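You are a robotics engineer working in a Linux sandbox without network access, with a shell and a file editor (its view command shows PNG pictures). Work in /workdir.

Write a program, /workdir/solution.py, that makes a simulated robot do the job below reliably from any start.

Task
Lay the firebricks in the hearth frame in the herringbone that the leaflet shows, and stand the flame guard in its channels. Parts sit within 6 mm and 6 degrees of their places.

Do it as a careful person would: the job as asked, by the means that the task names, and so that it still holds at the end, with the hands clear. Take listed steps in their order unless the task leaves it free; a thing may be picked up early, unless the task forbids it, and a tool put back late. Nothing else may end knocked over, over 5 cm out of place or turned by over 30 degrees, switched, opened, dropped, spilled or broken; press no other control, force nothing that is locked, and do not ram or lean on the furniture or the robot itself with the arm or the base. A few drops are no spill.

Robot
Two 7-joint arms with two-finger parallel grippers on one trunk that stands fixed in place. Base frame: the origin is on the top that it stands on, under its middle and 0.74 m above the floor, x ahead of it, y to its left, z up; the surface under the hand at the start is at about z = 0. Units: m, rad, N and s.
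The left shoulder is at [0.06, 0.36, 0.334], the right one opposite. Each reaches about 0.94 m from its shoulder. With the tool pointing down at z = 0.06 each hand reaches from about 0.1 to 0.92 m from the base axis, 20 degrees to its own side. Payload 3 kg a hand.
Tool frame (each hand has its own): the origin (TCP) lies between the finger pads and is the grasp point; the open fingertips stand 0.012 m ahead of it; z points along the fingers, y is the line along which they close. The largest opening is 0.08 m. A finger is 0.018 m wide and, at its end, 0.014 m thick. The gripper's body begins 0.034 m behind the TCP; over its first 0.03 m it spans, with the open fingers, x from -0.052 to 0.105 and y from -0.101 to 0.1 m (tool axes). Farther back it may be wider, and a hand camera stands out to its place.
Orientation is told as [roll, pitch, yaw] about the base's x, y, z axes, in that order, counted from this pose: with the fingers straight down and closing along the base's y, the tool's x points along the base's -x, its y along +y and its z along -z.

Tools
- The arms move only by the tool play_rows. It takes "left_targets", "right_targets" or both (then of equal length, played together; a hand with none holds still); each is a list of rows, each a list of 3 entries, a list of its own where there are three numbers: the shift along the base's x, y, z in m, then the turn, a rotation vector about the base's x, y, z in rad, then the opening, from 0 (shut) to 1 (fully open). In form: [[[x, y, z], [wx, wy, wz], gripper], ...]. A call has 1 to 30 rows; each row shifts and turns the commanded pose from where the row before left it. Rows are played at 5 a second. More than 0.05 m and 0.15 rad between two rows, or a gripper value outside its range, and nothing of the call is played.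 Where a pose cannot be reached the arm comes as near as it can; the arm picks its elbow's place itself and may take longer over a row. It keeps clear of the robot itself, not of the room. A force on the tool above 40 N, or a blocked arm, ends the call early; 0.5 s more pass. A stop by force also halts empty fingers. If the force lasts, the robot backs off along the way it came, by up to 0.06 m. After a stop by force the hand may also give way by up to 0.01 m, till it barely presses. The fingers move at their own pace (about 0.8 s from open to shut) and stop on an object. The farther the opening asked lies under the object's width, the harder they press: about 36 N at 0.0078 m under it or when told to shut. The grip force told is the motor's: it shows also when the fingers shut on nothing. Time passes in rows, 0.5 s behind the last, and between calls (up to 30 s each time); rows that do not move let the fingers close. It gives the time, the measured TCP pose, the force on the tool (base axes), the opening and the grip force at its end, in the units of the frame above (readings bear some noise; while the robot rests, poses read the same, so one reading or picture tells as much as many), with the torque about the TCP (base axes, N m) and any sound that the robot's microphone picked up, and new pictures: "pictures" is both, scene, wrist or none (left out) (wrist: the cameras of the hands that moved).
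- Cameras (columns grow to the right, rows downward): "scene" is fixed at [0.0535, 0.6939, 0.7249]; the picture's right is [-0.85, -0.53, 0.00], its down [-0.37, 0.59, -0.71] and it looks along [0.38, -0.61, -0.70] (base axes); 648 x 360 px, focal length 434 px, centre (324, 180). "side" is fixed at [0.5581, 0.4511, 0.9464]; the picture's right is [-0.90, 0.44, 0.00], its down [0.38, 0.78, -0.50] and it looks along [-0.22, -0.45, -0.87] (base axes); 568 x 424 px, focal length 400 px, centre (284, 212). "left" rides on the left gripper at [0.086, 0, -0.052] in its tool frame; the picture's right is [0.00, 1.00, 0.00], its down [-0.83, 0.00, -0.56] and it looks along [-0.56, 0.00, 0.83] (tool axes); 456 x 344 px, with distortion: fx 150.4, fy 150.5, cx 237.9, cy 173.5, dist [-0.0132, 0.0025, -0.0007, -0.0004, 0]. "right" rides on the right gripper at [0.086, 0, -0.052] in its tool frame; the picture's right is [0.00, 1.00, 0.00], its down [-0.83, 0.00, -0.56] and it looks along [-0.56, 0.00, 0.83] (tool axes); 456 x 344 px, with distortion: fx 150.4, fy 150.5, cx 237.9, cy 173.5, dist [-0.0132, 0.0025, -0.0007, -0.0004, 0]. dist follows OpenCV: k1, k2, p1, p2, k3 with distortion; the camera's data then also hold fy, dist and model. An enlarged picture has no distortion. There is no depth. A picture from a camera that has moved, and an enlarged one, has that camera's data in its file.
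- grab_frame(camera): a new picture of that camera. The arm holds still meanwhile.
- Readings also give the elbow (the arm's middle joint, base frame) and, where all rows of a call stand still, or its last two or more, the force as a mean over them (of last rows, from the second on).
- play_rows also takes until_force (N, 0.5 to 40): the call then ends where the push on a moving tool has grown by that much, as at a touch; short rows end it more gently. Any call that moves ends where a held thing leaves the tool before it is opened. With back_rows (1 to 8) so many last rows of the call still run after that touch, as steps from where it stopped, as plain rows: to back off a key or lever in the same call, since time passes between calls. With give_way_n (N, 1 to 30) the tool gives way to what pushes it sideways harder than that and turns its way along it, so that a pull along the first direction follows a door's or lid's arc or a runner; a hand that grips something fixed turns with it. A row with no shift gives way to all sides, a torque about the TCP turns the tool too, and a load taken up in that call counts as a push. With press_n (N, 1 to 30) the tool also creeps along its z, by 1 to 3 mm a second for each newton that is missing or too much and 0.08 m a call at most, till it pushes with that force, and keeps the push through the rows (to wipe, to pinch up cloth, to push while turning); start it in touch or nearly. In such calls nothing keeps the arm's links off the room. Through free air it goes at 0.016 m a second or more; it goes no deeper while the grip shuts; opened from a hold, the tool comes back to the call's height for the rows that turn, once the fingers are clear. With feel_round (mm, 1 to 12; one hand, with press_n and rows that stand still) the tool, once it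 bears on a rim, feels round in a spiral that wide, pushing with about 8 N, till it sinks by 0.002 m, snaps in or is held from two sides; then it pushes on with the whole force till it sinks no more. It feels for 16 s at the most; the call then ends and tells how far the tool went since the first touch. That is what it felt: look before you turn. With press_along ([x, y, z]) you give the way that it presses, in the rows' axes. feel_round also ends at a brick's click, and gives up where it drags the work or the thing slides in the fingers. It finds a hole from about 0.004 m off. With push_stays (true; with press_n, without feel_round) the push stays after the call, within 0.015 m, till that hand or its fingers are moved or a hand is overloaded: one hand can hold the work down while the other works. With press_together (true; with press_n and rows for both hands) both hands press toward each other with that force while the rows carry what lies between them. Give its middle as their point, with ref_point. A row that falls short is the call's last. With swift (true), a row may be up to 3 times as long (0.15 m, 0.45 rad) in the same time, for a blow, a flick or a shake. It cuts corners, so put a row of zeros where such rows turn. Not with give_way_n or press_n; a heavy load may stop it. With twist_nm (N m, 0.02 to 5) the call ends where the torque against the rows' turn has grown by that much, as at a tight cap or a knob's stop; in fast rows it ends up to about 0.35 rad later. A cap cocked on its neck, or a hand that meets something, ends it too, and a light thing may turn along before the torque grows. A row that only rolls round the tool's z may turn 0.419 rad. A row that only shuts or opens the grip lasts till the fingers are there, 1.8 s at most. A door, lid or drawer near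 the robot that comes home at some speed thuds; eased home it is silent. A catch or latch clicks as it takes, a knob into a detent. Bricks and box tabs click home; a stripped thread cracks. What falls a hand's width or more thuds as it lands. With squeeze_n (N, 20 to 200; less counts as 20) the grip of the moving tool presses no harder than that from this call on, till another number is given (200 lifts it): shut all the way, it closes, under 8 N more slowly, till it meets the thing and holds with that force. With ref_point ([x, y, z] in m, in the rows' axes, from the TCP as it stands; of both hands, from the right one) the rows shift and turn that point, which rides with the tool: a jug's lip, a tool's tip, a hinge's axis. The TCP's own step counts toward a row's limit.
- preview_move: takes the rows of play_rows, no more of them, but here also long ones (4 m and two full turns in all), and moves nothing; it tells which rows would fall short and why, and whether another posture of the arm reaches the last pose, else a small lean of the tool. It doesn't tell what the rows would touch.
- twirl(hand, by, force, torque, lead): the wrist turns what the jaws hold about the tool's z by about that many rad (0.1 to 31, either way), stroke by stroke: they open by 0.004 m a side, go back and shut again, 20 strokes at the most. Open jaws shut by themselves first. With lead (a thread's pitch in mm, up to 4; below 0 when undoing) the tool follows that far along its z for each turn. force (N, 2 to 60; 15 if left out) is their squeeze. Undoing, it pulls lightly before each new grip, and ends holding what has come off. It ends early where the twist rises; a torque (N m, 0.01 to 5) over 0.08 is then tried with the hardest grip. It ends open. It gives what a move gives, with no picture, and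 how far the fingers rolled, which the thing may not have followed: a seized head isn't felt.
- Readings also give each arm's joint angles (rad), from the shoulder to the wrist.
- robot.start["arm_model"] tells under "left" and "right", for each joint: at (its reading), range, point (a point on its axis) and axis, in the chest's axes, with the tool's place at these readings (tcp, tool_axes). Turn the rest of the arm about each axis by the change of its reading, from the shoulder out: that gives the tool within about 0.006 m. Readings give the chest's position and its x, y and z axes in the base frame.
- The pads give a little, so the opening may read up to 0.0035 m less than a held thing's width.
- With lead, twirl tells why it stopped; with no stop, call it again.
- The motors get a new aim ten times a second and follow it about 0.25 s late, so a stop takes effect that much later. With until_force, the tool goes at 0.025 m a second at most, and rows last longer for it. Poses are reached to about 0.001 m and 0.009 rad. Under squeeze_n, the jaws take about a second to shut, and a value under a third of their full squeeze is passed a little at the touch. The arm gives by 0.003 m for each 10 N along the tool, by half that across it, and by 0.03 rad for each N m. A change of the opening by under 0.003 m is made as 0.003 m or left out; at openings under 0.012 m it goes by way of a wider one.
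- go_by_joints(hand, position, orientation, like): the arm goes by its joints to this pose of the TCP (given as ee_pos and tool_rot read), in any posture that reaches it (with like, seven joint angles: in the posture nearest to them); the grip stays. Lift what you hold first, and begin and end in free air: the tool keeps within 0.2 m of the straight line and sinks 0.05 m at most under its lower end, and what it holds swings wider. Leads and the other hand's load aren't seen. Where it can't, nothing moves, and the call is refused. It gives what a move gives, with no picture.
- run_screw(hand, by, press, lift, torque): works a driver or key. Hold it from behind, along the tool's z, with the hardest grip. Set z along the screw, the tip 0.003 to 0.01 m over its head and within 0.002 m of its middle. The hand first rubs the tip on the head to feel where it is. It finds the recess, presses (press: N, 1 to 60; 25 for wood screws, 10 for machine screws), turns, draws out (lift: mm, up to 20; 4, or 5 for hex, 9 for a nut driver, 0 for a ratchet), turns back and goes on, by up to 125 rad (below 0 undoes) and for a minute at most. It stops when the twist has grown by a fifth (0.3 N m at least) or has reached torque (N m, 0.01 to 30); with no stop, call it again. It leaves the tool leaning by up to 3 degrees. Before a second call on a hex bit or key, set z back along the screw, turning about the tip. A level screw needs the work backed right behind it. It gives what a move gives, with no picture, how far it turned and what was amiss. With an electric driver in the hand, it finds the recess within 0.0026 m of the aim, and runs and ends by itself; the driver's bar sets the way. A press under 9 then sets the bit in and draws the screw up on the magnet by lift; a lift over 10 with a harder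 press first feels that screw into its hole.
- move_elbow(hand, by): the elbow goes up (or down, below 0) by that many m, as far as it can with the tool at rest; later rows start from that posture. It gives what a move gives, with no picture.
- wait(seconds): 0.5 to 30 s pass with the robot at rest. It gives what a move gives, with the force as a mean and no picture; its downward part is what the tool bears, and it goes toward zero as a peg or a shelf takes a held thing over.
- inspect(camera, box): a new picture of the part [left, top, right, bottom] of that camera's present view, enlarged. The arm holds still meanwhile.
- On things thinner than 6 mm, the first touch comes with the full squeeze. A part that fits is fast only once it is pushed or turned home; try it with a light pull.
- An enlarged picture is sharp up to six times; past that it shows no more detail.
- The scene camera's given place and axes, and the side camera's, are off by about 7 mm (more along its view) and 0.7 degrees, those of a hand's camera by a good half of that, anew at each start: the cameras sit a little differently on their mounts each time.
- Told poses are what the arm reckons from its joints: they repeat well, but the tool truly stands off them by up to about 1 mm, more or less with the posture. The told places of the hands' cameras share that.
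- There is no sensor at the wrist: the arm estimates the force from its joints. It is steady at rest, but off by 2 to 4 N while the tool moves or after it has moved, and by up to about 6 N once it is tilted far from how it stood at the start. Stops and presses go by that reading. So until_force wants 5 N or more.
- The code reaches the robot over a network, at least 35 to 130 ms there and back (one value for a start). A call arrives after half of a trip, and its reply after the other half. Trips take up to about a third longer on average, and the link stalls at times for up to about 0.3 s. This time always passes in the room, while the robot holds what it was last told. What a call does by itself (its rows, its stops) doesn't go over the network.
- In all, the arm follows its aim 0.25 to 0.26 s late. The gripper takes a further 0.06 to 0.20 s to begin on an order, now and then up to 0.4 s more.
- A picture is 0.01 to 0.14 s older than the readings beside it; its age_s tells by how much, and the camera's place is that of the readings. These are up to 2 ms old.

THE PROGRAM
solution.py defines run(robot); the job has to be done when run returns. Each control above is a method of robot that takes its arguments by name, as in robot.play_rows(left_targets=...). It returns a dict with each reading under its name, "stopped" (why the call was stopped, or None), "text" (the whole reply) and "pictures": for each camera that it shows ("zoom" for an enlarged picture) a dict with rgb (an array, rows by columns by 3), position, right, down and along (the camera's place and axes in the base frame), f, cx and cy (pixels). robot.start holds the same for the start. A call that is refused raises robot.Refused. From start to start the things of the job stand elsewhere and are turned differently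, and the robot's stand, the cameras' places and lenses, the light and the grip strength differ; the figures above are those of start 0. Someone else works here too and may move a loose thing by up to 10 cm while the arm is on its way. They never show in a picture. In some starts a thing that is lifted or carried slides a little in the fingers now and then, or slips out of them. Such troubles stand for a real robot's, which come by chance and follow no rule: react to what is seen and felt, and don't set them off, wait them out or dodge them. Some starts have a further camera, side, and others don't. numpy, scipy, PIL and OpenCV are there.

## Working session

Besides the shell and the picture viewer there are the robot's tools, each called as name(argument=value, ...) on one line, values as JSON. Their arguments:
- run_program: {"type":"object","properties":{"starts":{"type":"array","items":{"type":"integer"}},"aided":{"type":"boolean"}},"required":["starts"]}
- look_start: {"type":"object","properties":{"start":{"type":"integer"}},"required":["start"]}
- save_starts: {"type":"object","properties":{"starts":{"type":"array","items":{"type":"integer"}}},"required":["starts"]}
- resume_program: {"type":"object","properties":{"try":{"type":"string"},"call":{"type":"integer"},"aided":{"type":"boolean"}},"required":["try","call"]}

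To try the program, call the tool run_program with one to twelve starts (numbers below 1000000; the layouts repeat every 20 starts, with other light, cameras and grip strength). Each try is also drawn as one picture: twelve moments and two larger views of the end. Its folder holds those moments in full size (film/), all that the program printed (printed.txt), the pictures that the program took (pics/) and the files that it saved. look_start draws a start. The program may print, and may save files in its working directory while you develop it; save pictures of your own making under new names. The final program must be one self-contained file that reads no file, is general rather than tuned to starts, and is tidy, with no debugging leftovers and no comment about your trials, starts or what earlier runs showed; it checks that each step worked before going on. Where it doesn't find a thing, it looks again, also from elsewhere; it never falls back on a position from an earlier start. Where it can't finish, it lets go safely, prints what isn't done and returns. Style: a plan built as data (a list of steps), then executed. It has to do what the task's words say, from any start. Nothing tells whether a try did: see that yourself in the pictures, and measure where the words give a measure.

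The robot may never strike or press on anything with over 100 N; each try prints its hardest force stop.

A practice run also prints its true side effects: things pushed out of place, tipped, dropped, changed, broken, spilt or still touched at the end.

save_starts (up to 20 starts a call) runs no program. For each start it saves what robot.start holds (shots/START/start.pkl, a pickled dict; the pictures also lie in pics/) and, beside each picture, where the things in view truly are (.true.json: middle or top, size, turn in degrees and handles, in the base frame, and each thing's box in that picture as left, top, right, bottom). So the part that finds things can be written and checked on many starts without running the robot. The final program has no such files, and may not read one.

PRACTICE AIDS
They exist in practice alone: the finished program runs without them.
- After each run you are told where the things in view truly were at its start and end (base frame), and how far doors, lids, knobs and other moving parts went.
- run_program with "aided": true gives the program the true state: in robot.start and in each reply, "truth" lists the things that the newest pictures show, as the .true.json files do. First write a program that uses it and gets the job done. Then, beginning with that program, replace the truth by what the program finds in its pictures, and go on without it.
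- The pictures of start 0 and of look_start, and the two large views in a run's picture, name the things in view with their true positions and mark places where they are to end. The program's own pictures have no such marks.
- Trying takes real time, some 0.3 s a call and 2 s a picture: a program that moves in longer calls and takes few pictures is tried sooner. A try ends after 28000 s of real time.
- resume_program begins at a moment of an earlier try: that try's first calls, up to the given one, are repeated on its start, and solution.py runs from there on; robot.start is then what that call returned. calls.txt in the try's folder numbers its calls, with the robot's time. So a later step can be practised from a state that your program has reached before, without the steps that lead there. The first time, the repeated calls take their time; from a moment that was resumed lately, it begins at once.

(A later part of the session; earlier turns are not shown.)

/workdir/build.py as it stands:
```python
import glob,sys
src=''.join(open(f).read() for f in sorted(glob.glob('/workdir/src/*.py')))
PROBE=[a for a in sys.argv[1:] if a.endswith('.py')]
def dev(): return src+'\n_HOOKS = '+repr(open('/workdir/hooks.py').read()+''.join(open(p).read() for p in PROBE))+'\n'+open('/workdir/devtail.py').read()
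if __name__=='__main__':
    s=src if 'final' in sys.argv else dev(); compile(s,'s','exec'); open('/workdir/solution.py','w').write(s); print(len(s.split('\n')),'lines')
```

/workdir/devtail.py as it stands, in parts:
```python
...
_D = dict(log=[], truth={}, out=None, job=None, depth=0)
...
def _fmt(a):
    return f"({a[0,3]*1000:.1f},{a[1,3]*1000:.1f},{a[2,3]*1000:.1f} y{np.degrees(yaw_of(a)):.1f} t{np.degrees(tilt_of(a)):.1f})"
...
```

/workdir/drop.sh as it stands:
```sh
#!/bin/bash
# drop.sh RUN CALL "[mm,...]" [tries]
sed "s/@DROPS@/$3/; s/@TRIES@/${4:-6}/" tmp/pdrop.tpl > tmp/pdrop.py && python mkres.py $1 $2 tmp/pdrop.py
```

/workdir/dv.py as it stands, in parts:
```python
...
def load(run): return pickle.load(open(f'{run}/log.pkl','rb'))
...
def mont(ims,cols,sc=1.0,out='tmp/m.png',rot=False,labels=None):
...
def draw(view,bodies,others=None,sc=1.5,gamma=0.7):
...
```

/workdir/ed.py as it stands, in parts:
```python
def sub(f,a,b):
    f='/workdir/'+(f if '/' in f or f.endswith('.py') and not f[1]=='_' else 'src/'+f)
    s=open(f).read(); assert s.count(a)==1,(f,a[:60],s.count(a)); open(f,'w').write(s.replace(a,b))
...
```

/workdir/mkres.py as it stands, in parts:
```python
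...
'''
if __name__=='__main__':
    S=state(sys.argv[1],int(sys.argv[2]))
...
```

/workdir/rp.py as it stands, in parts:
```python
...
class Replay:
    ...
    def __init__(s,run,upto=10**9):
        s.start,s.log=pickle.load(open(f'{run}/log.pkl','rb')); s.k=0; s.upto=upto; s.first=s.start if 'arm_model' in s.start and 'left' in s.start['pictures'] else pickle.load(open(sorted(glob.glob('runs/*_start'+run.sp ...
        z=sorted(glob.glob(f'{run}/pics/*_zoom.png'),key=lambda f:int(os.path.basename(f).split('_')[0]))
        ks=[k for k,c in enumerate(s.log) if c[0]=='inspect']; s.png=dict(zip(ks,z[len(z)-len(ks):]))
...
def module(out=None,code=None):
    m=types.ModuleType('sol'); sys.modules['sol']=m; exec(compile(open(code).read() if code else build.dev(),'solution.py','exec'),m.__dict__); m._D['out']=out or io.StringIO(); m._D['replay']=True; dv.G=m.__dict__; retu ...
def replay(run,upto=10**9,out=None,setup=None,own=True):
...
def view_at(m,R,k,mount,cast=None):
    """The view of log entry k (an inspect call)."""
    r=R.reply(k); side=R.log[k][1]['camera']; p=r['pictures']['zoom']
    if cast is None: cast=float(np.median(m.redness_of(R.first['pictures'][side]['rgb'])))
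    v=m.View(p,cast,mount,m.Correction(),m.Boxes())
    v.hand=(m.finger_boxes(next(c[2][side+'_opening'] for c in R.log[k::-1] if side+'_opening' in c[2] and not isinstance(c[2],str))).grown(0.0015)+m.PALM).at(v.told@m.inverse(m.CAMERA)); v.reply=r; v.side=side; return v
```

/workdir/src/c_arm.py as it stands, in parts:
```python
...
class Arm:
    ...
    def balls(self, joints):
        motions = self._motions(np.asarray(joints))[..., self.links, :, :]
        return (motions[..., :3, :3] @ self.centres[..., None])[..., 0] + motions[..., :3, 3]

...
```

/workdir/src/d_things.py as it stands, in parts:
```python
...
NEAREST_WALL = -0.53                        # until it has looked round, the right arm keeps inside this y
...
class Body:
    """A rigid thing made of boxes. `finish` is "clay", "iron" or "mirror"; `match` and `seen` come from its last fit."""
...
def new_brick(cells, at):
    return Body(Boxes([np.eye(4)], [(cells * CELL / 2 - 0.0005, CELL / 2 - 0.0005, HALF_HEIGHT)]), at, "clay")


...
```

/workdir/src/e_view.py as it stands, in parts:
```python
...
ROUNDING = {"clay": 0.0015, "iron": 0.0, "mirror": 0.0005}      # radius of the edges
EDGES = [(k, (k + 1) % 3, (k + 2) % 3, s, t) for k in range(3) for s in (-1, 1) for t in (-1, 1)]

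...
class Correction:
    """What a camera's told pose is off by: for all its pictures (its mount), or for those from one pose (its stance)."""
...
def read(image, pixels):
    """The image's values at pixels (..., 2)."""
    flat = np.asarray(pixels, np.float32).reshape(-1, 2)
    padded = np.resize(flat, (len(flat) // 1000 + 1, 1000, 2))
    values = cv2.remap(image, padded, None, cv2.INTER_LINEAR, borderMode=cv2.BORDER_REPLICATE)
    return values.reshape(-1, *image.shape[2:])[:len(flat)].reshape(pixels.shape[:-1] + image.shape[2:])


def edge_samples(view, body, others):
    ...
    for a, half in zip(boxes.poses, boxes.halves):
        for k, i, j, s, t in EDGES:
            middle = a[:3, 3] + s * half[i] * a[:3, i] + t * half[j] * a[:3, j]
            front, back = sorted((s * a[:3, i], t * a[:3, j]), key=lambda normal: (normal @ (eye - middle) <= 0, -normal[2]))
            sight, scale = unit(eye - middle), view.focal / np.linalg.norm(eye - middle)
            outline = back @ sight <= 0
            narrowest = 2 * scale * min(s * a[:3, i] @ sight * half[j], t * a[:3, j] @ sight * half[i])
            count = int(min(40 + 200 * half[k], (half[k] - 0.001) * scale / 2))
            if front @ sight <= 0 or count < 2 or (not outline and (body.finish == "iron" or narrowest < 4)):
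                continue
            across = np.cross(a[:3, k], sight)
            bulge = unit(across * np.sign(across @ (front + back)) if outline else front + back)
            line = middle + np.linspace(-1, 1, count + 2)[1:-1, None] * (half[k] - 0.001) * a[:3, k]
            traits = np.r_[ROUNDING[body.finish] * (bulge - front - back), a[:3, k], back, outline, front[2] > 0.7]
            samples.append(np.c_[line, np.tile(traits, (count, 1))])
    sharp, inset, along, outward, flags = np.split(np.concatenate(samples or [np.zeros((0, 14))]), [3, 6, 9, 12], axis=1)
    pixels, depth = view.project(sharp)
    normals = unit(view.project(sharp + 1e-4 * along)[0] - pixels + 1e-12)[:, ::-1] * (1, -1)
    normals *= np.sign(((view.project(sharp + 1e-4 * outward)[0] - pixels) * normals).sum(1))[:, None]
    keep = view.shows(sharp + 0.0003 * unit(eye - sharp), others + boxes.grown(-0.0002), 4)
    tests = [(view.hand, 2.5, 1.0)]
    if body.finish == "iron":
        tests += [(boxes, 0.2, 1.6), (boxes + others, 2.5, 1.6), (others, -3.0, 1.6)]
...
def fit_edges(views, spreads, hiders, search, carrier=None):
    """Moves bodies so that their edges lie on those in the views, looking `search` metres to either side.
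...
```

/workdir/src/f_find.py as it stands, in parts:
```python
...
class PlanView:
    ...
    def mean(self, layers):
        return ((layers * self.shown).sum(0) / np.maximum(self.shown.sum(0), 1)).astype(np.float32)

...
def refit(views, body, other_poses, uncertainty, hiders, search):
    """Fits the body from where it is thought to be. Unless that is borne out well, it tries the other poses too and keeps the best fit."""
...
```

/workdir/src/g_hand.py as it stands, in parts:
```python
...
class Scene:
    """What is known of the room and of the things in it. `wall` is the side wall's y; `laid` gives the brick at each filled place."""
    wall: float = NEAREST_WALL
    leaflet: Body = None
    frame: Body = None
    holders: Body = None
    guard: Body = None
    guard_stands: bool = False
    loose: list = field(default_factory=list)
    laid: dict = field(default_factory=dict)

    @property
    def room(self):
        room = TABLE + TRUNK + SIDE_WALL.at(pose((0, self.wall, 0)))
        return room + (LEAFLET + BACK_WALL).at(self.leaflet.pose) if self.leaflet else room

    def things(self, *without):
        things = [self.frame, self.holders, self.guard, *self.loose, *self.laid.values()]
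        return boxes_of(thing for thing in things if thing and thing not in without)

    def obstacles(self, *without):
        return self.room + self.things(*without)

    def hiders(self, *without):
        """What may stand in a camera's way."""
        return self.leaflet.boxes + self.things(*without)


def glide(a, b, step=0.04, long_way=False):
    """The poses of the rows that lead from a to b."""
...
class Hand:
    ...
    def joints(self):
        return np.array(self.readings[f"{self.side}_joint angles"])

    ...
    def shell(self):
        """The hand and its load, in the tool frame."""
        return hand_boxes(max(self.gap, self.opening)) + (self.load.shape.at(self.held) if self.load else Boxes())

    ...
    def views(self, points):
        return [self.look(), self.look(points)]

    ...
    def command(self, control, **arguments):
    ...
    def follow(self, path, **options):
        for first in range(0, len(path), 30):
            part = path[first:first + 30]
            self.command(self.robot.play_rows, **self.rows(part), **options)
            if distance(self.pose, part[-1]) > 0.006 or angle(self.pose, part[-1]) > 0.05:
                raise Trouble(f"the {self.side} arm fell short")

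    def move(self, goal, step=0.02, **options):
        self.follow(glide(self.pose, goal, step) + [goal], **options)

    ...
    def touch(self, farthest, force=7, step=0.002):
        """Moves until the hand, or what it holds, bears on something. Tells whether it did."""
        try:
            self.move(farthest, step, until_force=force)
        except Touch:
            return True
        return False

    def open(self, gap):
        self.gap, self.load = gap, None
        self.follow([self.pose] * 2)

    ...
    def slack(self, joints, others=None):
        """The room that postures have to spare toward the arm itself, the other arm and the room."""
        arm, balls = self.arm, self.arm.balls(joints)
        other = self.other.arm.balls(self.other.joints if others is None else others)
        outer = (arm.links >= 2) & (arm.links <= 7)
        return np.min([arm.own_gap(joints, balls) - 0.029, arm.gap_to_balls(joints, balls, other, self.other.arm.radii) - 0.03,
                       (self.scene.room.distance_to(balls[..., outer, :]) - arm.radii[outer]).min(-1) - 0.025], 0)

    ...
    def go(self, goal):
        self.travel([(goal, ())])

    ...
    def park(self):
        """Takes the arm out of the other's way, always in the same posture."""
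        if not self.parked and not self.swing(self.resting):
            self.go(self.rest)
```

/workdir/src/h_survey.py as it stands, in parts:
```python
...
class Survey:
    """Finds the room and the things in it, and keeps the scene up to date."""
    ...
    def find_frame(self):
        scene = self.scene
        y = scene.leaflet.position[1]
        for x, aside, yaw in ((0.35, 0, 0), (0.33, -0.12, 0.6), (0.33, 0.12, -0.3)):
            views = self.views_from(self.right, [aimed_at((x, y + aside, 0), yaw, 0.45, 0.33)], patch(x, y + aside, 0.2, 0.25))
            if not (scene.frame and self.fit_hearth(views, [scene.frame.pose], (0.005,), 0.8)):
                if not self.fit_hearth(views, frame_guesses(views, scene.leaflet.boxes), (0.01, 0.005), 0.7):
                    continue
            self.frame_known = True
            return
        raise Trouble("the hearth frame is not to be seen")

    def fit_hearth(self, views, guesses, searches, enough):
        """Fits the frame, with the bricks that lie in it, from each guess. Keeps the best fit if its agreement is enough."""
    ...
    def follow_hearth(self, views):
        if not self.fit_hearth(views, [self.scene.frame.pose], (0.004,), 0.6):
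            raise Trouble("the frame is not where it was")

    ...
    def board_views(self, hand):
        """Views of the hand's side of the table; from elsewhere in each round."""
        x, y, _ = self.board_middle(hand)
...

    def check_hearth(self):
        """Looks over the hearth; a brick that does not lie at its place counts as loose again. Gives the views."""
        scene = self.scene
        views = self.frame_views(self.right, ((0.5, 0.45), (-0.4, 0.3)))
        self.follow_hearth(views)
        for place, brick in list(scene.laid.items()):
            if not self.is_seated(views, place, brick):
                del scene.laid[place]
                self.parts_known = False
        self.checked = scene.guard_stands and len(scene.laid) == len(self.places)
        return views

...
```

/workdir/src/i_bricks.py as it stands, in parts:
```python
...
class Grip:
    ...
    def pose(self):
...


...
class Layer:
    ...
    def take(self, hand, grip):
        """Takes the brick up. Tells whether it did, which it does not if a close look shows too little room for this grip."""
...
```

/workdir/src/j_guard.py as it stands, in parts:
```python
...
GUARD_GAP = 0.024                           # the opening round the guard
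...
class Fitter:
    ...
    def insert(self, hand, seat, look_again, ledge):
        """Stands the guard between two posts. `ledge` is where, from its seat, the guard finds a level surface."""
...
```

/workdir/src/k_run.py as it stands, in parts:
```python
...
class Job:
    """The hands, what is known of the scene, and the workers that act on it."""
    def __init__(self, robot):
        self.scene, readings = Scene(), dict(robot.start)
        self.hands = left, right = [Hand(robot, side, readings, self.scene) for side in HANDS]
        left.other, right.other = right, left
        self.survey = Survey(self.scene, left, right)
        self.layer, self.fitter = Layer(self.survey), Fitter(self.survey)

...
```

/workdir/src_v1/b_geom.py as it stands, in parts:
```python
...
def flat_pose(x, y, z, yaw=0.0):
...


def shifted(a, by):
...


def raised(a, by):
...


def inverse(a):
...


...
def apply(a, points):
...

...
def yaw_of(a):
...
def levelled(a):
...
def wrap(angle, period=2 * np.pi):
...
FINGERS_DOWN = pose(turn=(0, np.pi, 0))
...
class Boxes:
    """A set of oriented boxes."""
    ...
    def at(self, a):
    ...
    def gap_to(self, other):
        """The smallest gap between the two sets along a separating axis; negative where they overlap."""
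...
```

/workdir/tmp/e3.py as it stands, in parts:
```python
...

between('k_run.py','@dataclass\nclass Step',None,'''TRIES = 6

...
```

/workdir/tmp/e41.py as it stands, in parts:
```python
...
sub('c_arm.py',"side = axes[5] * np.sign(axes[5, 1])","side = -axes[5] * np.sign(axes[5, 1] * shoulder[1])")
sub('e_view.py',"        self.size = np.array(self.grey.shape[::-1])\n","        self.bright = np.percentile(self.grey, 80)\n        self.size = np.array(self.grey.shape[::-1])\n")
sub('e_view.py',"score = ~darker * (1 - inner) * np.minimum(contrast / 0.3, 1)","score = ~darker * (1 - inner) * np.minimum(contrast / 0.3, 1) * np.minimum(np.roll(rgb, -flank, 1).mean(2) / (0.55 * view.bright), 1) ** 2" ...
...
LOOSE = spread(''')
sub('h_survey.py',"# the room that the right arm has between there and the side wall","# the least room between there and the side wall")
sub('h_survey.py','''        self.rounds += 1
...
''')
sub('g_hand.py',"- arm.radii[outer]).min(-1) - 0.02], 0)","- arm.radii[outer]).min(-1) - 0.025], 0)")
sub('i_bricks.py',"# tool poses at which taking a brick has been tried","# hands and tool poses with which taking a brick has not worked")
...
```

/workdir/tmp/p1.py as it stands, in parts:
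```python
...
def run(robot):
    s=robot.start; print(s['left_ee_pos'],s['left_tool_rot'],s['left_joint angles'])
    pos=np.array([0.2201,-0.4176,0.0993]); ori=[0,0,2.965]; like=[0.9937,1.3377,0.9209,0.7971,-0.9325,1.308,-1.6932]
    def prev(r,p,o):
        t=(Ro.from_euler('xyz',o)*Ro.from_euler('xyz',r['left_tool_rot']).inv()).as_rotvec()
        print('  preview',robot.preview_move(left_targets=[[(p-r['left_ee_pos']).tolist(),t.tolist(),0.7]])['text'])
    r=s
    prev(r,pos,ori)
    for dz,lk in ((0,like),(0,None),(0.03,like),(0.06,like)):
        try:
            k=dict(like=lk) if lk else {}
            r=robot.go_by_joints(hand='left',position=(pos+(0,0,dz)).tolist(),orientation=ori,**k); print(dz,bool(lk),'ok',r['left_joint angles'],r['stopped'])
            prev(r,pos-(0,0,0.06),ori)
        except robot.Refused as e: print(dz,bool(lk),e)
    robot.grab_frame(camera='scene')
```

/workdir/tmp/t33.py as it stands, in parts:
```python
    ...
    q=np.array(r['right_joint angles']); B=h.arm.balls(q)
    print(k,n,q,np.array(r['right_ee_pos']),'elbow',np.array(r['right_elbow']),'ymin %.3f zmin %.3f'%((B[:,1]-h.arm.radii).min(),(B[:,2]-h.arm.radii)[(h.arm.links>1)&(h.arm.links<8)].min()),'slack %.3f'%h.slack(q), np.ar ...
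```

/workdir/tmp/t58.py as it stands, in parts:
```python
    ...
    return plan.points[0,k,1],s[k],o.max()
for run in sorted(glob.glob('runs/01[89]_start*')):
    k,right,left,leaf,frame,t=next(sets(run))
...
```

```bash
cd /workdir; cat > tmp/t61.py <<'E'
import sys; sys.path.insert(0,'.')
from rp import *
m,J=replay('runs/021_start42',1); h=J.hands[1]
print(h.joints.round(2).tolist(), h.pose[:3,3].round(3).tolist(), h.slack(h.joints[None]))
b=h.arm.balls(h.joints); print((b[:,1]-h.arm.radii).min(), h.shell.at(h.pose).gap_to(J.scene.obstacles()))
import pickle,glob
for d in sorted(glob.glob('runs/01[89]_start*')+glob.glob('runs/021_start*')):
    s=pickle.load(open(d+'/log.pkl','rb'))[0]; print(d[5:],s['right_ee_pos'],s['left_ee_pos'],s['right_elbow'][1])
E
python tmp/t61.py; sed -n 24,50p runs/021_start43/out.txt | cut -c1-220
```

```text
read the leaflet: the right arm finds no way
read the leaflet: the right arm finds no way
read the leaflet: the right arm finds no way
read the leaflet: the right arm finds no way
read the leaflet: the right arm finds no way
read the leaflet: the right arm finds no way
Not done: read the leaflet, find the frame, calibrate the left camera, calibrate the right camera, find the side wall, find the parts, make room for the hand, lay brick 1, lay brick 2, lay brick 3, lay brick 4, lay brick 5, lay brick 6, lay brick 7, lay brick 8, lay brick 9, lay brick 10, lay brick 11, lay brick 12, stand the guard, check the hearth, withdraw the hands
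[-0.13, -0.15, 0.0, 2.41, 0.0, 0.88, -0.13] [0.527, -0.422, 0.27] [0.]
-0.5371915028648003 0.005338206041264726
018_start22 [0.5866, -0.3082, 0.328] [0.4962, 0.1612, 0.3289] -0.353
018_start23 [0.4649, -0.2833, 0.3155] [0.5435, 0.145, 0.3211] -0.356
018_start24 [0.5217, -0.3507, 0.2415] [0.5361, 0.1634, 0.342] -0.3589
018_start25 [0.4886, -0.2352, 0.273] [0.6272, 0.2409, 0.2362] -0.336
018_start26 [0.448, -0.3404, 0.2974] [0.6319, 0.175, 0.324] -0.3599
018_start27 [0.5271, -0.2907, 0.2769] [0.5572, 0.1519, 0.2925] -0.352
018_start28 [0.5432, -0.2776, 0.3134] [0.5186, 0.1937, 0.2639] -0.35
018_start30 [0.5938, -0.2762, 0.2881] [0.6414, 0.2157, 0.2979] -0.347
018_start31 [0.5157, -0.2666, 0.2999] [0.5115, 0.2194, 0.3247] -0.351
018_start32 [0.4459, -0.3107, 0.3435] [0.5538, 0.1515, 0.3187] -0.357
018_start33 [0.5338, -0.25, 0.3449] [0.597, 0.1867, 0.2924] -0.3501
018_start37 [0.5325, -0.2092, 0.2865] [0.5721, 0.2304, 0.2463] -0.3422
019_start20 [0.469, -0.3055, 0.3111] [0.5926, 0.212, 0.309] -0.359
019_start21 [0.5156, -0.2263, 0.3165] [0.6417, 0.2679, 0.3327] -0.3489
019_start29 [0.6227, -0.0362, 0.3401] [0.4786, 0.4306, 0.3327] -0.2789
019_start34 [0.5685, -0.3971, 0.2903] [0.5607, 0.1539, 0.2599] -0.365
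019_start35 [0.5467, -0.2788, 0.3074] [0.53, 0.1303, 0.3387] -0.3499
019_start36 [0.4814, -0.2299, 0.3041] [0.59, 0.1953, 0.2766] -0.349
019_start38 [0.5153, -0.3508, 0.2492] [0.5564, 0.0595, 0.334] -0.3589
019_start39 [0.605, -0.1111, 0.2762] [0.4891, 0.2726, 0.2904] -0.304
021_start40 [0.4908, -0.2687, 0.2623] [0.5843, 0.161, 0.2807] -0.35
021_start41 [0.4944, -0.2216, 0.3327] [0.5182, 0.2106, 0.3157] -0.3499
021_start42 [0.5266, -0.4217, 0.2704] [0.5812, 0.0948, 0.3181] -0.3641
021_start43 [0.5728, -0.2618, 0.2779] [0.6619, 0.1312, 0.2751] -0.3449
021_start44 [0.5914, -0.305, 0.3087] [0.6151, 0.159, 0.2618] -0.352
021_start45 [0.6212, -0.2942, 0.3184] [0.5457, 0.1269, 0.2682] -0.349
[65] choose left cost 0.01 room 14.8 brick (500.7,353.7,20.0 y-120.9 t0.3) tool (0.0,0.0,15.0 y180.0 t0.0) aside 0 0s
[74] take True opening 0.0485 q[-0.1  0.3  0.1  2.6 -0.   0.3 -2.1] 16s
[76] check_hold tool-in-brick (0.5,0.8,14.8 y-179.7 t0.5) 2(500.1,354.7,54.0 y-121.1 t0.5) m0.93/355 err[-0.9 -0.3  0. ] -0.1/0.5 2s
[80] check_hold tool-in-brick (-0.1,0.0,14.6 y-179.8 t0.9) 2(434.9,-1.5,43.1 y176.2 t1.2) m1.00/262 err[-1.1 -0.5  0.1] 0.2/0.2 0s
[80] follow_hearth (357.3,-71.4,0.1 y176.1 t0.1) m0.83/199 err[ 1.7 -0.4  0.1] 0.1/0.1 0s
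[80] aim [ 0.  -0.8] free [0. 0. 0.] 0s
[89] STOP play_rows stopped in row 7 (left hand): the force on the tool changed by as much as was asked; the commanded pose now lies on the row's line, as far along as the tool got
[89] let_in TROUBLE the left hand was stopped in row 7 (left hand): the force on the tool changed by as much as was asked; the commanded pose now lies on the row's line, as far along as the tool got
[92] check_hold tool-in-brick (-0.7,0.1,14.7 y-180.0 t5.8) 2(435.8,-1.5,43.1 y176.1 t5.2) m1.00/265 err[-1.2  0.5  0.1] 0.1/0.2 0s
[92] follow_hearth (357.1,-71.3,0.2 y176.1 t0.1) m0.88/207 err[ 1.5 -0.3  0.2] 0.1/0.1 0s
[92] aim [0.2 0.2] free [0. 0. 0.] 0s
[95] check_hold tool-in-brick (-0.9,0.4,14.1 y-179.9 t5.7) 2(436.5,-1.4,43.9 y176.1 t0.2) m1.00/249 err[-1.5  0.6  0.9] 0.1/0.2 0s
[95] follow_hearth (356.8,-71.1,0.4 y175.9 t0.1) m0.67/184 err[ 1.2 -0.1  0.4] -0.1/0.1 0s
[95] aim [0.2 0.2] free [0. 0. 0.] 0s
[101] STOP play_rows stopped in row 6 (left hand): the force on the tool changed by as much as was asked; the commanded pose now lies on the row's line, as far along as the tool got
[101] let_in TROUBLE the left hand was stopped in row 6 (left hand): the force on the tool changed by as much as was asked; the commanded pose now lies on the row's line, as far along as the tool got
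[104] check_hold tool-in-brick (-1.9,0.6,14.1 y-179.9 t11.1) 2(436.0,-2.5,43.6 y176.0 t5.7) m1.00/266 err[-1.   0.5  0.6] -0.0/-0.3 0s
[104] follow_hearth (356.8,-71.1,0.3 y176.1 t0.1) m0.75/196 err[ 1.2 -0.1  0.3] 0.1/0.1 0s
[104] aim [1.2 1.2] free [0. 0. 0.] 0s
[107] check_hold tool-in-brick (-1.9,0.1,14.4 y179.9 t11.2) 2(435.4,-2.5,42.8 y176.0 t0.3) m1.00/237 err[-1.6  0.5 -0.2] 0.0/0.3 0s
[107] follow_hearth TROUBLE the frame is not where it was
[107] bring TROUBLE the frame is not where it was
[107] lay TROUBLE the frame is not where it was
[111] STOP play_rows stopped in row 21 (left hand): the force on the tool changed by as much as was asked; the commanded pose now lies on the row's line, as far along as the tool got
[111] touch True short [-0.4  0.5 12.1] F[0.7, 0.6, -2.6] 2(459.3,379.5,19.2 y-179.9 t0.1) m1.00/237 err[-1.7  0.5  0.2] 0.1/0.1 3s
[113] put_aside (461.4,379.1,73.7 y0.1 t11.1) 10s
[120] swing True left -> [-0.1 -0.7  0.1  2.4  0.   1.4 -0. ] off 0.009 5s
```

```bash
cd /workdir; cat > tmp/t62.py <<'E'
import sys; sys.path.insert(0,'.')
from rp import *
def setup(m):
    f=m.Survey.follow_hearth
    def g(s,v): box.append((v,)); f(s,v); box[-1]=(v,m.Body(m.FRAME,s.scene.frame.pose.copy(),'iron'),s.scene.hiders(s.scene.frame))
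    m.Survey.follow_hearth=g
box=[]
m,J=replay('runs/021_start43',97,setup=setup)
pics=[]
for v,f,h in (box[1],box[3]):
    pics+=[draw(w,[f],h,sc=1.6) for w in v]
mont(pics,2)
import pickle; pickle.dump([h.mount.pose for h in J.hands],open('tmp/m43.pkl','wb'))
E
python tmp/t62.py
```

```text
(no output)
```

View /workdir/tmp/m.png

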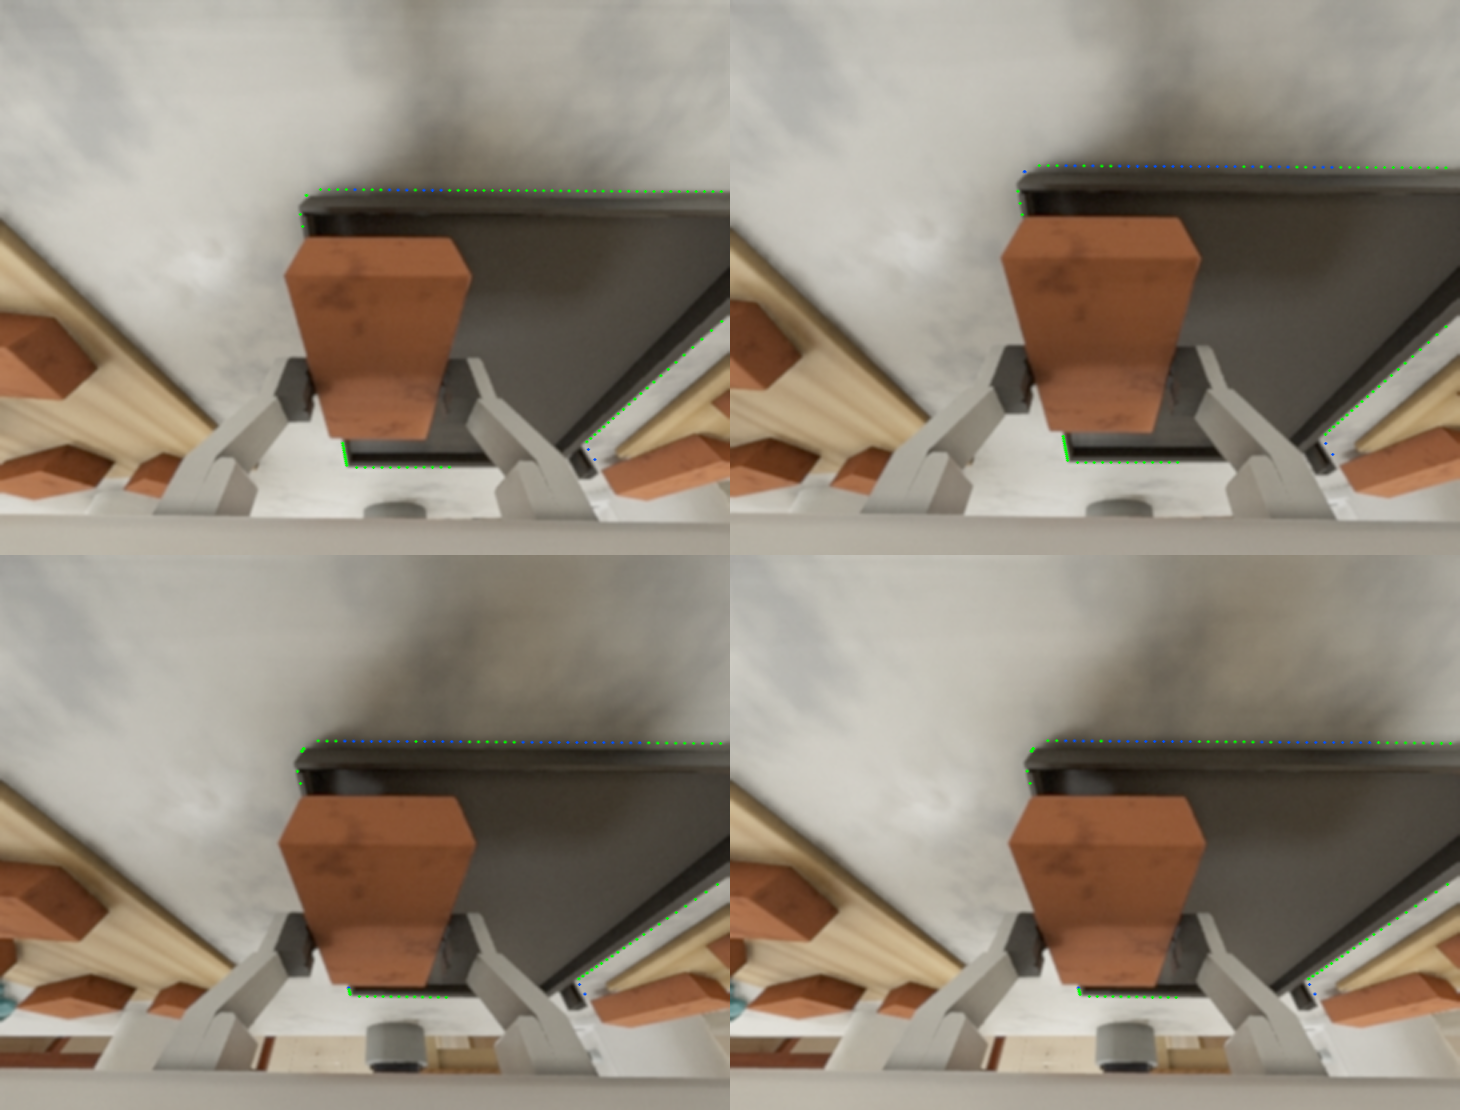

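```bash
cd /workdir; cat > tmp/t63.py <<'E'
"""Close-view frame fits from the logs: error of frame relative to the held brick."""
import sys,re; sys.path.insert(0,'.')
from rp import *
m=module()
def nums(s): return [float(x) for x in re.findall(r'-?\d+\.?\d*',s)]
def P(s):
    x,y,z,yaw,t=nums(s)[:5]; return m.flat_pose(x/1e3,y/1e3,z/1e3,np.radians(yaw))
def cases(maxlaid=2):
    for run in sorted(glob.glob('runs/01[89]_start*')+glob.glob('runs/02[1-9]_start*')):
        L=open(run+'/out.txt').read().split('\n'); R=None; mounts={}; laid=[]; frame=None; first=True
        for i,l in enumerate(L):
            if ' calibrate ' in l and 'TROUBLE' not in l:
                side=l.split()[2]; a=nums(l.split(side)[1]); mounts[side]=m.pose(np.array(a[:3])/1e3,np.array(a[3:6])/1e3)
            if 'is_seated True' in l and 'follow_hearth' in L[i-1] and 'is_seated' not in L[i+1]:
                g=re.search(r'\) (\d)(\(.*?\))',l); laid.append((int(g[1]),P(g[2])))
            if len(laid)>maxlaid: break
            if ' lay ====' in l: first=True
            if 'follow_hearth (' in l:
                if 'check_hold tool' in L[i-1] and first and 'err[' in L[i-1]:
                    first=False; k=int(nums(l)[0]); R=R or Replay(run); g=re.search(r'\) (\d)(\(.*?\)).*err\[(.*?)\]',L[i-1])
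                    side=R.log[k-1][1]['camera']; T=next(c[2]['truth'] for c in R.log[k-1::-1] if c[2].get('truth') and any(t['name']=='hearth frame' for t in c[2]['truth']))
                    yield dict(run=run,k=k,R=R,mount=mounts[side],frame=frame,laid=list(laid),held=(int(g[1]),P(g[2])),err=np.array(nums(g[3])),T=next(t for t in T if t['name']=='hearth frame'))
                frame=P(l.split('follow_hearth')[1])
def fit(c):
    mo=m.Correction(c['mount'].copy()); v=[view_at(m,c['R'],k,mo) for k in (c['k']-2,c['k']-1)]
    sc=m.Scene(); sc.leaflet=m.Body(m.SHEET,m.pose((2,0,0)),'mirror'); sc.frame=m.Body(m.FRAME,c['frame'].copy(),'iron')
    sc.laid={i:m.new_brick(n,p.copy()) for i,(n,p) in enumerate(c['laid'])}; sc.loose=[m.new_brick(*c['held'])]
    s=m.Survey(sc,None,None); s.fit_hearth(v,[sc.frame.pose],(0.004,),0.0)
    T=c['T']; f=sc.frame; p=c['held'][1][:3,3]
    d=m.wrap(m.yaw_of(f.pose)-np.radians(T['yaw']),np.pi/2); true=m.flat_pose(*T['centre'][:2],0,m.yaw_of(f.pose)-d*0)@m.pose((0,-0.009,0))
    e=(f.position-true[:3,3])*1000
    return e[:2],(e-c['err'])[:2],f.match,f.seen,v,sc
if __name__=='__main__':
    C=list(cases()); src=build.dev()
    V={'now':[], 'skip':[("if front @ sight <= 0 or count < 2 or","if (body.finish=='iron' and middle[2]<0.002 and scale>1000) or front @ sight <= 0 or count < 2 or")],
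       'skipall':[("if front @ sight <= 0 or count < 2 or","if (body.finish=='iron' and middle[2]<0.002) or front @ sight <= 0 or count < 2 or")],
       'bias':[("ROUNDING[body.finish] * (bulge - front - back),","ROUNDING[body.finish] * (bulge - front - back) + (body.finish=='iron' and middle[2]<0.002)*0.001*front,")]}
    for name,subs in V.items():
        s=src
        for a,b in subs: assert a in s; s=s.replace(a,b)
        open('tmp/var.py','w').write(s); m=module(code='tmp/var.py'); E=[]
        for c in C:
            e,r,ma,se,*_=fit(c); E.append((len(c['laid']),np.hypot(*e),np.abs(r).max(),ma,se))
        E=np.array(E)
        for n in range(3):
            F=E[E[:,0]==n]; print(name,n,len(F),'abs',np.percentile(F[:,1],[50,90,100]),'rel',np.percentile(F[:,2],[50,90,100]),'match',np.percentile(F[:,3],[0,10]).round(2).tolist(),'seen',F[:,4].min())
E
time python tmp/t63.py
```

```text
now 0 28 abs [1.3 3.  3.8] rel [1.1 2.7 3.4] match [0.77, 0.81] seen 91.0
now 1 25 abs [1.  2.6 3. ] rel [0.7 2.  3. ] match [0.76, 0.8] seen 64.0
now 2 25 abs [1.3 2.4 3.8] rel [0.8 1.5 3.1] match [0.56, 0.69] seen 60.0
skip 0 28 abs [1.2 2.  2.4] rel [1.3 2.4 2.8] match [0.77, 0.88] seen 60.0
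skip 1 25 abs [1.  2.3 2.9] rel [0.7 1.5 3. ] match [0.76, 0.82] seen 59.0
skip 2 25 abs [1.3 2.6 3.8] rel [0.8 1.6 3.1] match [0.73, 0.96] seen 60.0
skipall 0 28 abs [1.2 2.  2.4] rel [1.3 2.4 2.8] match [0.77, 0.88] seen 60.0
skipall 1 25 abs [1.  2.3 2.9] rel [0.7 1.5 3. ] match [0.76, 0.82] seen 59.0
skipall 2 25 abs [1.3 2.6 3.8] rel [0.8 1.6 3.1] match [0.73, 0.96] seen 60.0
bias 0 28 abs [1.2 2.3 4.2] rel [1.1 1.9 2.6] match [0.76, 0.81] seen 91.0
bias 1 25 abs [1.  2.3 2.9] rel [0.7 1.6 3. ] match [0.72, 0.8] seen 64.0
bias 2 25 abs [1.4 2.6 3.8] rel [1.  1.6 3.1] match [0.56, 0.69] seen 60.0
real	0m42.368s
user	0m41.884s
sys	0m0.432s
```

```bash
cd /workdir; for d in runs/018_start* runs/019_start* runs/021_start*; do awk -v d=$d '/ lay ====/{p=$0; sub(/.*==== /,"",p)} / aim /{a=$0; sub(/.* aim /,"",a)} /let_in TROUBLE/{print d, $1, p, a}' $d/out.txt; done | cut -c6-130; grep -h "let_in drop" runs/021*/out.txt | awk '{print $4}' | sort -n | uniq -c | tr '\n' ';'
```

```text
018_start24 [638] the square brick at column 1, row 4 [-0.3 -0.7] free [0.9 1.1 0. ] 0s
018_start24 [656] the square brick at column 1, row 4 [-0.3 -0.7] free [0.9 1.1 0. ] 0s
018_start24 [674] the square brick at column 1, row 4 [-0.3 -0.7] free [0.9 1.1 0. ] 0s
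018_start24 [769] the square brick at column 1, row 4 [-0.3 -0.7] free [0.9 1.1 0. ] 0s
018_start24 [787] the square brick at column 1, row 4 [-0.3 -0.7] free [0.9 1.1 0. ] 0s
018_start24 [805] the square brick at column 1, row 4 [-0.3 -0.7] free [0.9 1.1 0. ] 0s
018_start24 [823] the square brick at column 1, row 4 [-0.3 -0.7] free [0.9 1.1 0. ] 0s
018_start25 [175] the square brick at column 5, row 1 [ 0.8 -0.8] free [ 1.   0.1 -0. ] 0s
018_start27 [172] the square brick at column 5, row 1 [ 2.2 -0.8] free [1.  0.2 0. ] 0s
018_start27 [274] the long brick at column 5, row 2 [ 1.5 -2.1] free [ 0.8  1.1 -0. ] 0s
018_start27 [281] the long brick at column 5, row 2 [ 1.5 -2. ] free [0.8 1.1 0. ] 0s
018_start27 [288] the long brick at column 5, row 2 [ 1.5 -1.9] free [0.8 1.1 0. ] 0s
018_start27 [295] the long brick at column 5, row 2 [ 1.5 -1.9] free [0.8 1.1 0. ] 0s
018_start27 [302] the long brick at column 5, row 2 [ 1.5 -1.9] free [0.8 1.1 0. ] 0s
019_start34 [122] the long brick at column 1, row 1 [ 0.  -0.8] free [0. 0. 0.] 0s
019_start34 [137] the long brick at column 1, row 1 [-0.  -0.8] free [0. 0. 0.] 0s
019_start35 [83] the long brick at column 1, row 1 [-0.  -0.8] free [0. 0. 0.] 0s
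021_start43 [89] the long brick at column 1, row 1 [ 0.  -0.8] free [0. 0. 0.] 0s
021_start43 [101] the long brick at column 1, row 1 [0.2 0.2] free [0. 0. 0.] 0s
021_start43 [173] the long brick at column 1, row 1 [-0.  -0.8] free [0. 0. 0.] 0s
021_start43 [188] the long brick at column 1, row 1 [0.2 0.2] free [0. 0. 0.] 0s
021_start43 [203] the long brick at column 1, row 1 [1.2 1.2] free [0. 0. 0.] 0s
021_start43 [272] the long brick at column 1, row 1 [ 0.  -0.8] free [0. 0. 0.] 0s
021_start43 [287] the long brick at column 1, row 1 [0.2 0.2] free [0. 0. 0.] 0s
021_start45 [170] the square brick at column 5, row 1 [ 0.5 -0.8] free [1.  0.1 0. ] 0s
     13 0.5;      1 2.0;      1 3.5;      1 4.0;      3 8.0;      2 8.5;      5 9.0;      7 9.5;     13 10.0;      5 10.5;      5 11.0;      2 12.0;      1 12.5;      1 13.0;
```

```bash
cd /workdir; cat > tmp/t64.py <<'E'
import sys; sys.path.insert(0,'.'); sys.path.insert(0,'tmp')
import t63; from t63 import *
C=list(cases(0)); src=build.dev(); out=[[] for c in C]
V={'now':[], 'skip':[("if front @ sight <= 0 or count < 2 or","if (body.finish=='iron' and middle[2]<0.002 and scale>1000) or front @ sight <= 0 or count < 2 or")],
   'bias':[("ROUNDING[body.finish] * (bulge - front - back),","ROUNDING[body.finish] * (bulge - front - back) + (body.finish=='iron' and middle[2]<0.002)*0.001*front,")]}
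for name,subs in V.items():
    s=src
    for a,b in subs: s=s.replace(a,b)
    open('tmp/var.py','w').write(s); t63.m=m=module(code='tmp/var.py')
    for c,o in zip(C,out):
        e,r,ma,se,v,sc=fit(c); R=sc.frame.pose[:2,:2].T; o.append(R@r)
        if name=='now': c['eye']=m.apply(m.inverse(sc.frame.pose),v[0].eye)*1000; c['b']=R@c['err'][:2]
for c,o in zip(C,out): print(c['run'][5:],'eye',c['eye'].round(),'brick',c['b'],*o)
E
python tmp/t64.py
```

```text
018_start22 eye [ 11. -73. 111.] brick [-0.5 -0.1] [-0.6  0.7] [-0.6  0.7] [-0.6  0.7]
018_start23 eye [-159.  -76.  111.] brick [-1.1  0.2] [-2.   0.8] [2.8 0.4] [-1.3  0.3]
018_start24 eye [-169.  -73.  113.] brick [ 1.8 -1.3] [ 0.6 -1.6] [-1.3 -0.8] [ 1.8 -0.9]
018_start25 eye [-160.  -75.  106.] brick [ 0.6 -0.6] [-1.3  1.2] [-2.3  1.1] [-0.3  1.3]
018_start26 eye [ 15. -77. 112.] brick [-0.2  0.8] [-1.5  0.9] [-1.5  0.9] [-1.5  0.9]
018_start27 eye [  9. -73. 107.] brick [1.4 0.3] [-1.7  0.9] [-1.7  0.9] [-1.7  0.9]
018_start28 eye [  8. -75. 101.] brick [-0.8  0.4] [0.4 0.1] [0.4 0.1] [0.4 0.1]
018_start30 eye [-158.  -76.  110.] brick [0.1 1. ] [-0.2 -0.3] [-1.1  0.1] [-0.6 -0.7]
018_start31 eye [-157.  -71.  109.] brick [-0.9  0.1] [ 0.5 -0.5] [ 1.8 -0.6] [ 1.5 -0.4]
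018_start32 eye [ 11. -75. 109.] brick [-1.2 -1.1] [0.3 0.6] [0.3 0.6] [0.3 0.6]
018_start33 eye [-156.  -71.  108.] brick [-0.2 -1.8] [-2.9  1.7] [0.4 2.4] [-2.   1.8]
018_start37 eye [ 10. -78. 103.] brick [-0.7  0.6] [-1.3  0.4] [-1.3  0.4] [-1.3  0.4]
019_start20 eye [-157.  -70.  104.] brick [1. 1.] [-0.6 -0.6] [-1.6 -0.8] [ 0.3 -0.5]
019_start21 eye [ 11. -70. 113.] brick [ 0.5 -1.1] [-0.   0.6] [-0.   0.6] [-0.   0.6]
019_start29 eye [-156.  -78.  108.] brick [ 0.1 -1. ] [-0.5  0.3] [-1.5  0.4] [0.5 0.3]
019_start34 eye [-163.  -77.  114.] brick [0.9 0.5] [-3.5  0.9] [-2.5  0.6] [-2.6  0.7]
019_start35 eye [-160.  -75.  104.] brick [ 1.7 -0.7] [-1.1  0. ] [-2.4 -0.1] [-0.1  0.1]
019_start35 eye [-85. -75. 104.] brick [1.2 0.2] [-0.2 -1. ] [-0.2 -1. ] [-0.2 -1. ]
019_start36 eye [ 14. -76. 117.] brick [0.  1.1] [-0.4  0.8] [-0.4  0.8] [-0.4  0.8]
019_start38 eye [-160.  -80.  111.] brick [1.6 0.5] [-0.8  0.1] [-2.5  0.2] [0.2 0.2]
019_start39 eye [ 17. -74. 106.] brick [ 0.6 -0.8] [-1.4  1.2] [-1.4  1.2] [-1.4  1.2]
021_start40 eye [-161.  -78.  114.] brick [-1.3 -1.6] [-0.6  1.1] [0.8 1.1] [0.4 1.1]
021_start41 eye [ 15. -75. 119.] brick [ 0.2 -1. ] [ 0.1 -0.6] [ 0.1 -0.6] [ 0.1 -0.6]
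021_start43 eye [-155.  -75.  105.] brick [1.1 0.6] [-2.8 -0.3] [-1.7 -0.4] [-1.8 -0.4]
021_start43 eye [-157.  -76.  105.] brick [ 1.2 -0. ] [-2.5  0.7] [-1.6  0.1] [-1.6  0.1]
021_start43 eye [-156.  -75.  105.] brick [ 1.2 -0.3] [-2.7  0.7] [-1.8  0.3] [-2.   0.4]
021_start44 eye [-161.  -72.  104.] brick [-0.2  0.5] [ 0.2 -0.5] [-1.3 -0.5] [ 1.1 -0.5]
021_start45 eye [ 13. -71. 110.] brick [ 0.3 -0.1] [ 1.  -0.7] [ 1.  -0.7] [ 1.  -0.7]
```

```bash
cd /workdir; cat > tmp/t65.py <<'E'
import sys,re; sys.path.insert(0,'.'); sys.path.insert(0,'tmp')
import t63; from t63 import *
C=list(cases(2)); src=build.dev()
def calib(m,run,R):
    out={}
    for l in open(run+'/out.txt'):
        if ' calibrate ' in l and 'TROUBLE' not in l:
            side=l.split()[2]; k=int(nums(l)[0]); ks=[]
            for j in range(k-1,-1,-1):
                if R.log[j][0]=='inspect':
                    if R.log[j][1]['camera']!=side or len(ks)==6: break
                    ks.append(j)
            mo=m.Correction(); views=[]; st={}
            for j in ks:
                v=view_at(m,R,j,mo); v.stance=st.setdefault(tuple(v.told[:3,3].round(3)),v.stance); views.append(v)
            f=m.Body(m.FRAME,P(l.split(']')[3]),'iron')
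            for s in (0.012,0.005): m.fit_edges(views,{f:m.ON_TABLE,mo:m.MOUNT_ERROR},m.Boxes(),s)
            m.fit_edges(views,{f:m.ON_TABLE,mo:m.MOUNT_ERROR,**{v.stance:m.STANCE_ERROR for v in views}},m.Boxes(),0.002)
            out[side]=mo.pose
    return out
for bias in map(float,sys.argv[1:]):
    s=src.replace("ROUNDING[body.finish] * (bulge - front - back),",f"ROUNDING[body.finish] * (bulge - front - back) + (body.finish=='iron' and middle[2]<0.002)*{bias}*front,")
    open(f'tmp/var{bias}.py','w').write(s); t63.m=m=module(code=f'tmp/var{bias}.py'); M={}; E=[]
    for c in C:
        R=c['R']; side=R.log[c['k']-1][1]['camera']
        if c['run'] not in M: M[c['run']]=calib(m,c['run'],R)
        c=dict(c,mount=M[c['run']][side]); mo=m.Correction(c['mount'].copy()); v=[view_at(m,R,k,mo) for k in (c['k']-2,c['k']-1)]
        b=m.new_brick(c['held'][0],c['held'][1].copy()); true=b.position-c['err']/1000; m.refit(v,b,[],m.IN_FINGERS*[1,1,1,1,1,1],m.Boxes(),0.004)
        c['err']=(b.position-true)*1000; e,r,ma,se,v,sc=fit(c); tool=v[0].told@m.inverse(m.CAMERA); A=m.levelled(tool)[:2,:2].T
        E.append((*(A@c['err'][:2]),c['err'][2],*(A@e),*(A@r),ma))
    E=np.array(E); print(bias,'mean',E.mean(0).round(2).tolist(),'sd',E.std(0).round(2).tolist(),'max',np.abs(E).max(0))
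E
python tmp/t65.py 0 0.001 > tmp/o1.txt 2>&1 & python tmp/t65.py 0.0005 0.0015; wait; cat tmp/o1.txt
```

```text
0.0005 mean [-0.32, 0.15, 0.1, 0.0, 0.13, 0.32, -0.02, 0.91] sd [0.93, 0.76, 0.45, 1.32, 0.94, 1.1, 0.77, 0.1] max [2.2 1.8 1.  3.6 2.2 3.1 1.8 1. ]
0.0015 mean [-0.29, 0.16, 0.1, -0.29, 0.16, 0.0, 0.0, 0.92] sd [0.96, 0.77, 0.45, 1.3, 0.92, 1.12, 0.77, 0.1] max [2.2 2.  1.  3.6 2.6 3.1 1.8 1. ]
0.0 mean [-0.33, 0.14, 0.11, 0.15, 0.13, 0.48, -0.01, 0.92] sd [0.92, 0.75, 0.45, 1.34, 0.97, 1.14, 0.77, 0.1] max [2.2 1.8 1.  3.6 2.7 3.5 1.8 1. ]
0.001 mean [-0.31, 0.15, 0.1, -0.16, 0.14, 0.15, -0.02, 0.92] sd [0.95, 0.76, 0.45, 1.33, 0.93, 1.1, 0.77, 0.1] max [2.2 1.8 1.  3.7 2.2 3.1 1.9 1. ]
```

```bash
cd /workdir; cat > tmp/e1.py <<'E'
import sys; sys.path.insert(0,'.')
from ed import *
sub('e_view.py','''            traits = np.r_[ROUNDING[body.finish] * (bulge - front - back), a[:3, k], back, outline, front[2] > 0.7]
''','''            inset = ROUNDING[body.finish] * (bulge - front - back) + SHADOW * (body.finish == "iron" and middle[2] < 0.002) * front
            traits = np.r_[inset, a[:3, k], back, outline, front[2] > 0.7]
''')
sub('e_view.py','''EDGES = [''','''SHADOW = 0.001                                                  # by which its shadow widens the iron's foot
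EDGES = [''')
sub('h_survey.py','(0.004,), 0.6)','(0.004,), 0.5)')
sub('k_run.py','''        self.scene, readings = Scene(), dict(robot.start)
''','''        readings = dict(robot.start)
        self.scene = Scene(wall=min(NEAREST_WALL, readings["right_ee_pos"][1] - 0.135))
''')
sub('g_hand.py','    wall: float = NEAREST_WALL\n','    wall: float\n')
E
python tmp/e1.py; sed -i 's/m.Scene()/m.Scene(-0.6)/' tmp/t51.py tmp/t63.py; grep -h "find_parts laid" runs/021*/out.txt | sed 's/guard.*//' | awk '{print $8}' | uniq | tr '\n' ' '; ./drop.sh 019_start36 462 "[120]" 1
```

```text
-0.650 ok
```

resume_program(try="019_start36", call=462, aided=true)

```text
start 36: the program ran to its end; ended at 644 s after 57 calls; force stops 0; side effects: none; picture: runs/022_start36/film.png
truly, at the start (base frame, m): hearth frame middle [0.359, -0.039, 0.015], turned 170.0 degrees; long firebrick middle [0.345, -0.494, 0.019], turned -100.0 degrees; square firebrick middle [0.4, -0.379, 0.019], turned 179.0 degrees; long firebrick middle [0.335, -0.3, 0.019], turned -90.0 degrees; square firebrick middle [0.419, -0.284, 0.019], turned -178.0 degrees; long firebrick middle [0.251, -0.459, 0.019], turned 107.0 degrees; long firebrick middle [0.222, -0.293, 0.019], turned -109.0 degrees; long firebrick middle [0.322, 0.212, 0.019], turned -93.0 degrees; long firebrick middle [0.471, 0.369, 0.019], turned -151.0 degrees; long firebrick middle [0.207, 0.19, 0.019], turned -104.0 degrees; square firebrick middle [0.408, 0.223, 0.019], turned -93.0 degrees; square firebrick middle [0.486, 0.268, 0.019], turned 27.0 degrees; long firebrick middle [0.21, 0.31, 0.019], turned -126.0 degrees; flame guard middle [0.5, -0.365, 0.038], turned -90.0 degrees; firebrick hearth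 leaflet middle [0.639, -0.064, 0.133], turned -90.0 degrees; parts board middle [0.365, -0.366, 0.017], turned -90.0 degrees
truly, at the end (base frame, m): hearth frame middle [0.359, -0.039, 0.015], turned 170.0 degrees; long firebrick middle [0.459, -0.048, 0.015], turned -100.0 degrees; square firebrick middle [0.445, -0.122, 0.015], turned 80.0 degrees; long firebrick middle [0.32, 0.03, 0.015], turned 80.0 degrees; square firebrick middle [0.346, -0.102, 0.015], turned -100.0 degrees; long firebrick middle [0.272, -0.089, 0.015], turned 169.0 degrees; long firebrick middle [0.4, -0.087, 0.015], turned -100.0 degrees; long firebrick middle [0.262, -0.011, 0.015], turned -100.0 degrees; long firebrick middle [0.448, 0.03, 0.015], turned 170.0 degrees; long firebrick middle [0.39, -0.01, 0.015], turned 170.0 degrees; square firebrick middle [0.375, 0.044, 0.015], turned -10.0 degrees; square firebrick middle [0.275, 0.062, 0.015], turned 80.0 degrees; long firebrick middle [0.33, -0.049, 0.015], turned -10.0 degrees; flame guard middle [0.456, -0.306, 0.038], turned -69.0 degrees; parts board middle [0.365, -0.366, 0.017], turned -90.0 degrees
stand the guard: dropped on purpose
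find the parts: the flame guard is not to be seen
Not done: find the parts, make room for the hand, stand the guard, check the hearth
```

```bash
cd /workdir; cat > tmp/p1.py <<'E'
def G(hand):
    hand.robot.inspect(camera='scene',box=[0,0,600,340]); t=[t for t in _D['truth'] if t['name']=='flame guard']; P('GUARD',t and {k:v for k,v in t[0].items() if k not in('name','box')}, 'tool',_fmt(hand.pose),hand.opening,hand.readings[hand.side+'_gripper_force'],hand.readings[hand.side+'_wrist_force'],hand.readings[hand.side+'_torque']); return t and t[0]
def run(robot):
    global GUARD_GRIP
    job=Job(robot); f=job.fitter; hand=job.hands[1]; g=job.scene.guard
    for along in (0.06,0.09):
        GUARD_GRIP = pose((along,0,0.019)) @ FINGERS_DOWN
        f.take(hand); G(hand); hand.command(robot.wait,seconds=4); G(hand)
        hand.touch(raised(hand.pose,-0.052),14); G(hand); hand.open(GUARD_GAP); hand.move(raised(hand.pose,0.05)); G(hand)
    GUARD_GRIP = pose((0,0,0.019)) @ FINGERS_DOWN
    f.take(hand); hand.go(shifted(hand.pose,(-0.15,0,0.0)))
    hand.gap=0.03; hand.load=None
    with suppress(Trouble): hand.follow(glide(hand.pose,shifted(hand.pose,(-0.1,0,0)),0.025))
    hand.command(robot.wait,seconds=1); G(hand); hand.park()
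    job.survey.board_views(hand)
E
python mkres.py 019_start36 462 tmp/p1.py
```

```text
ok
```

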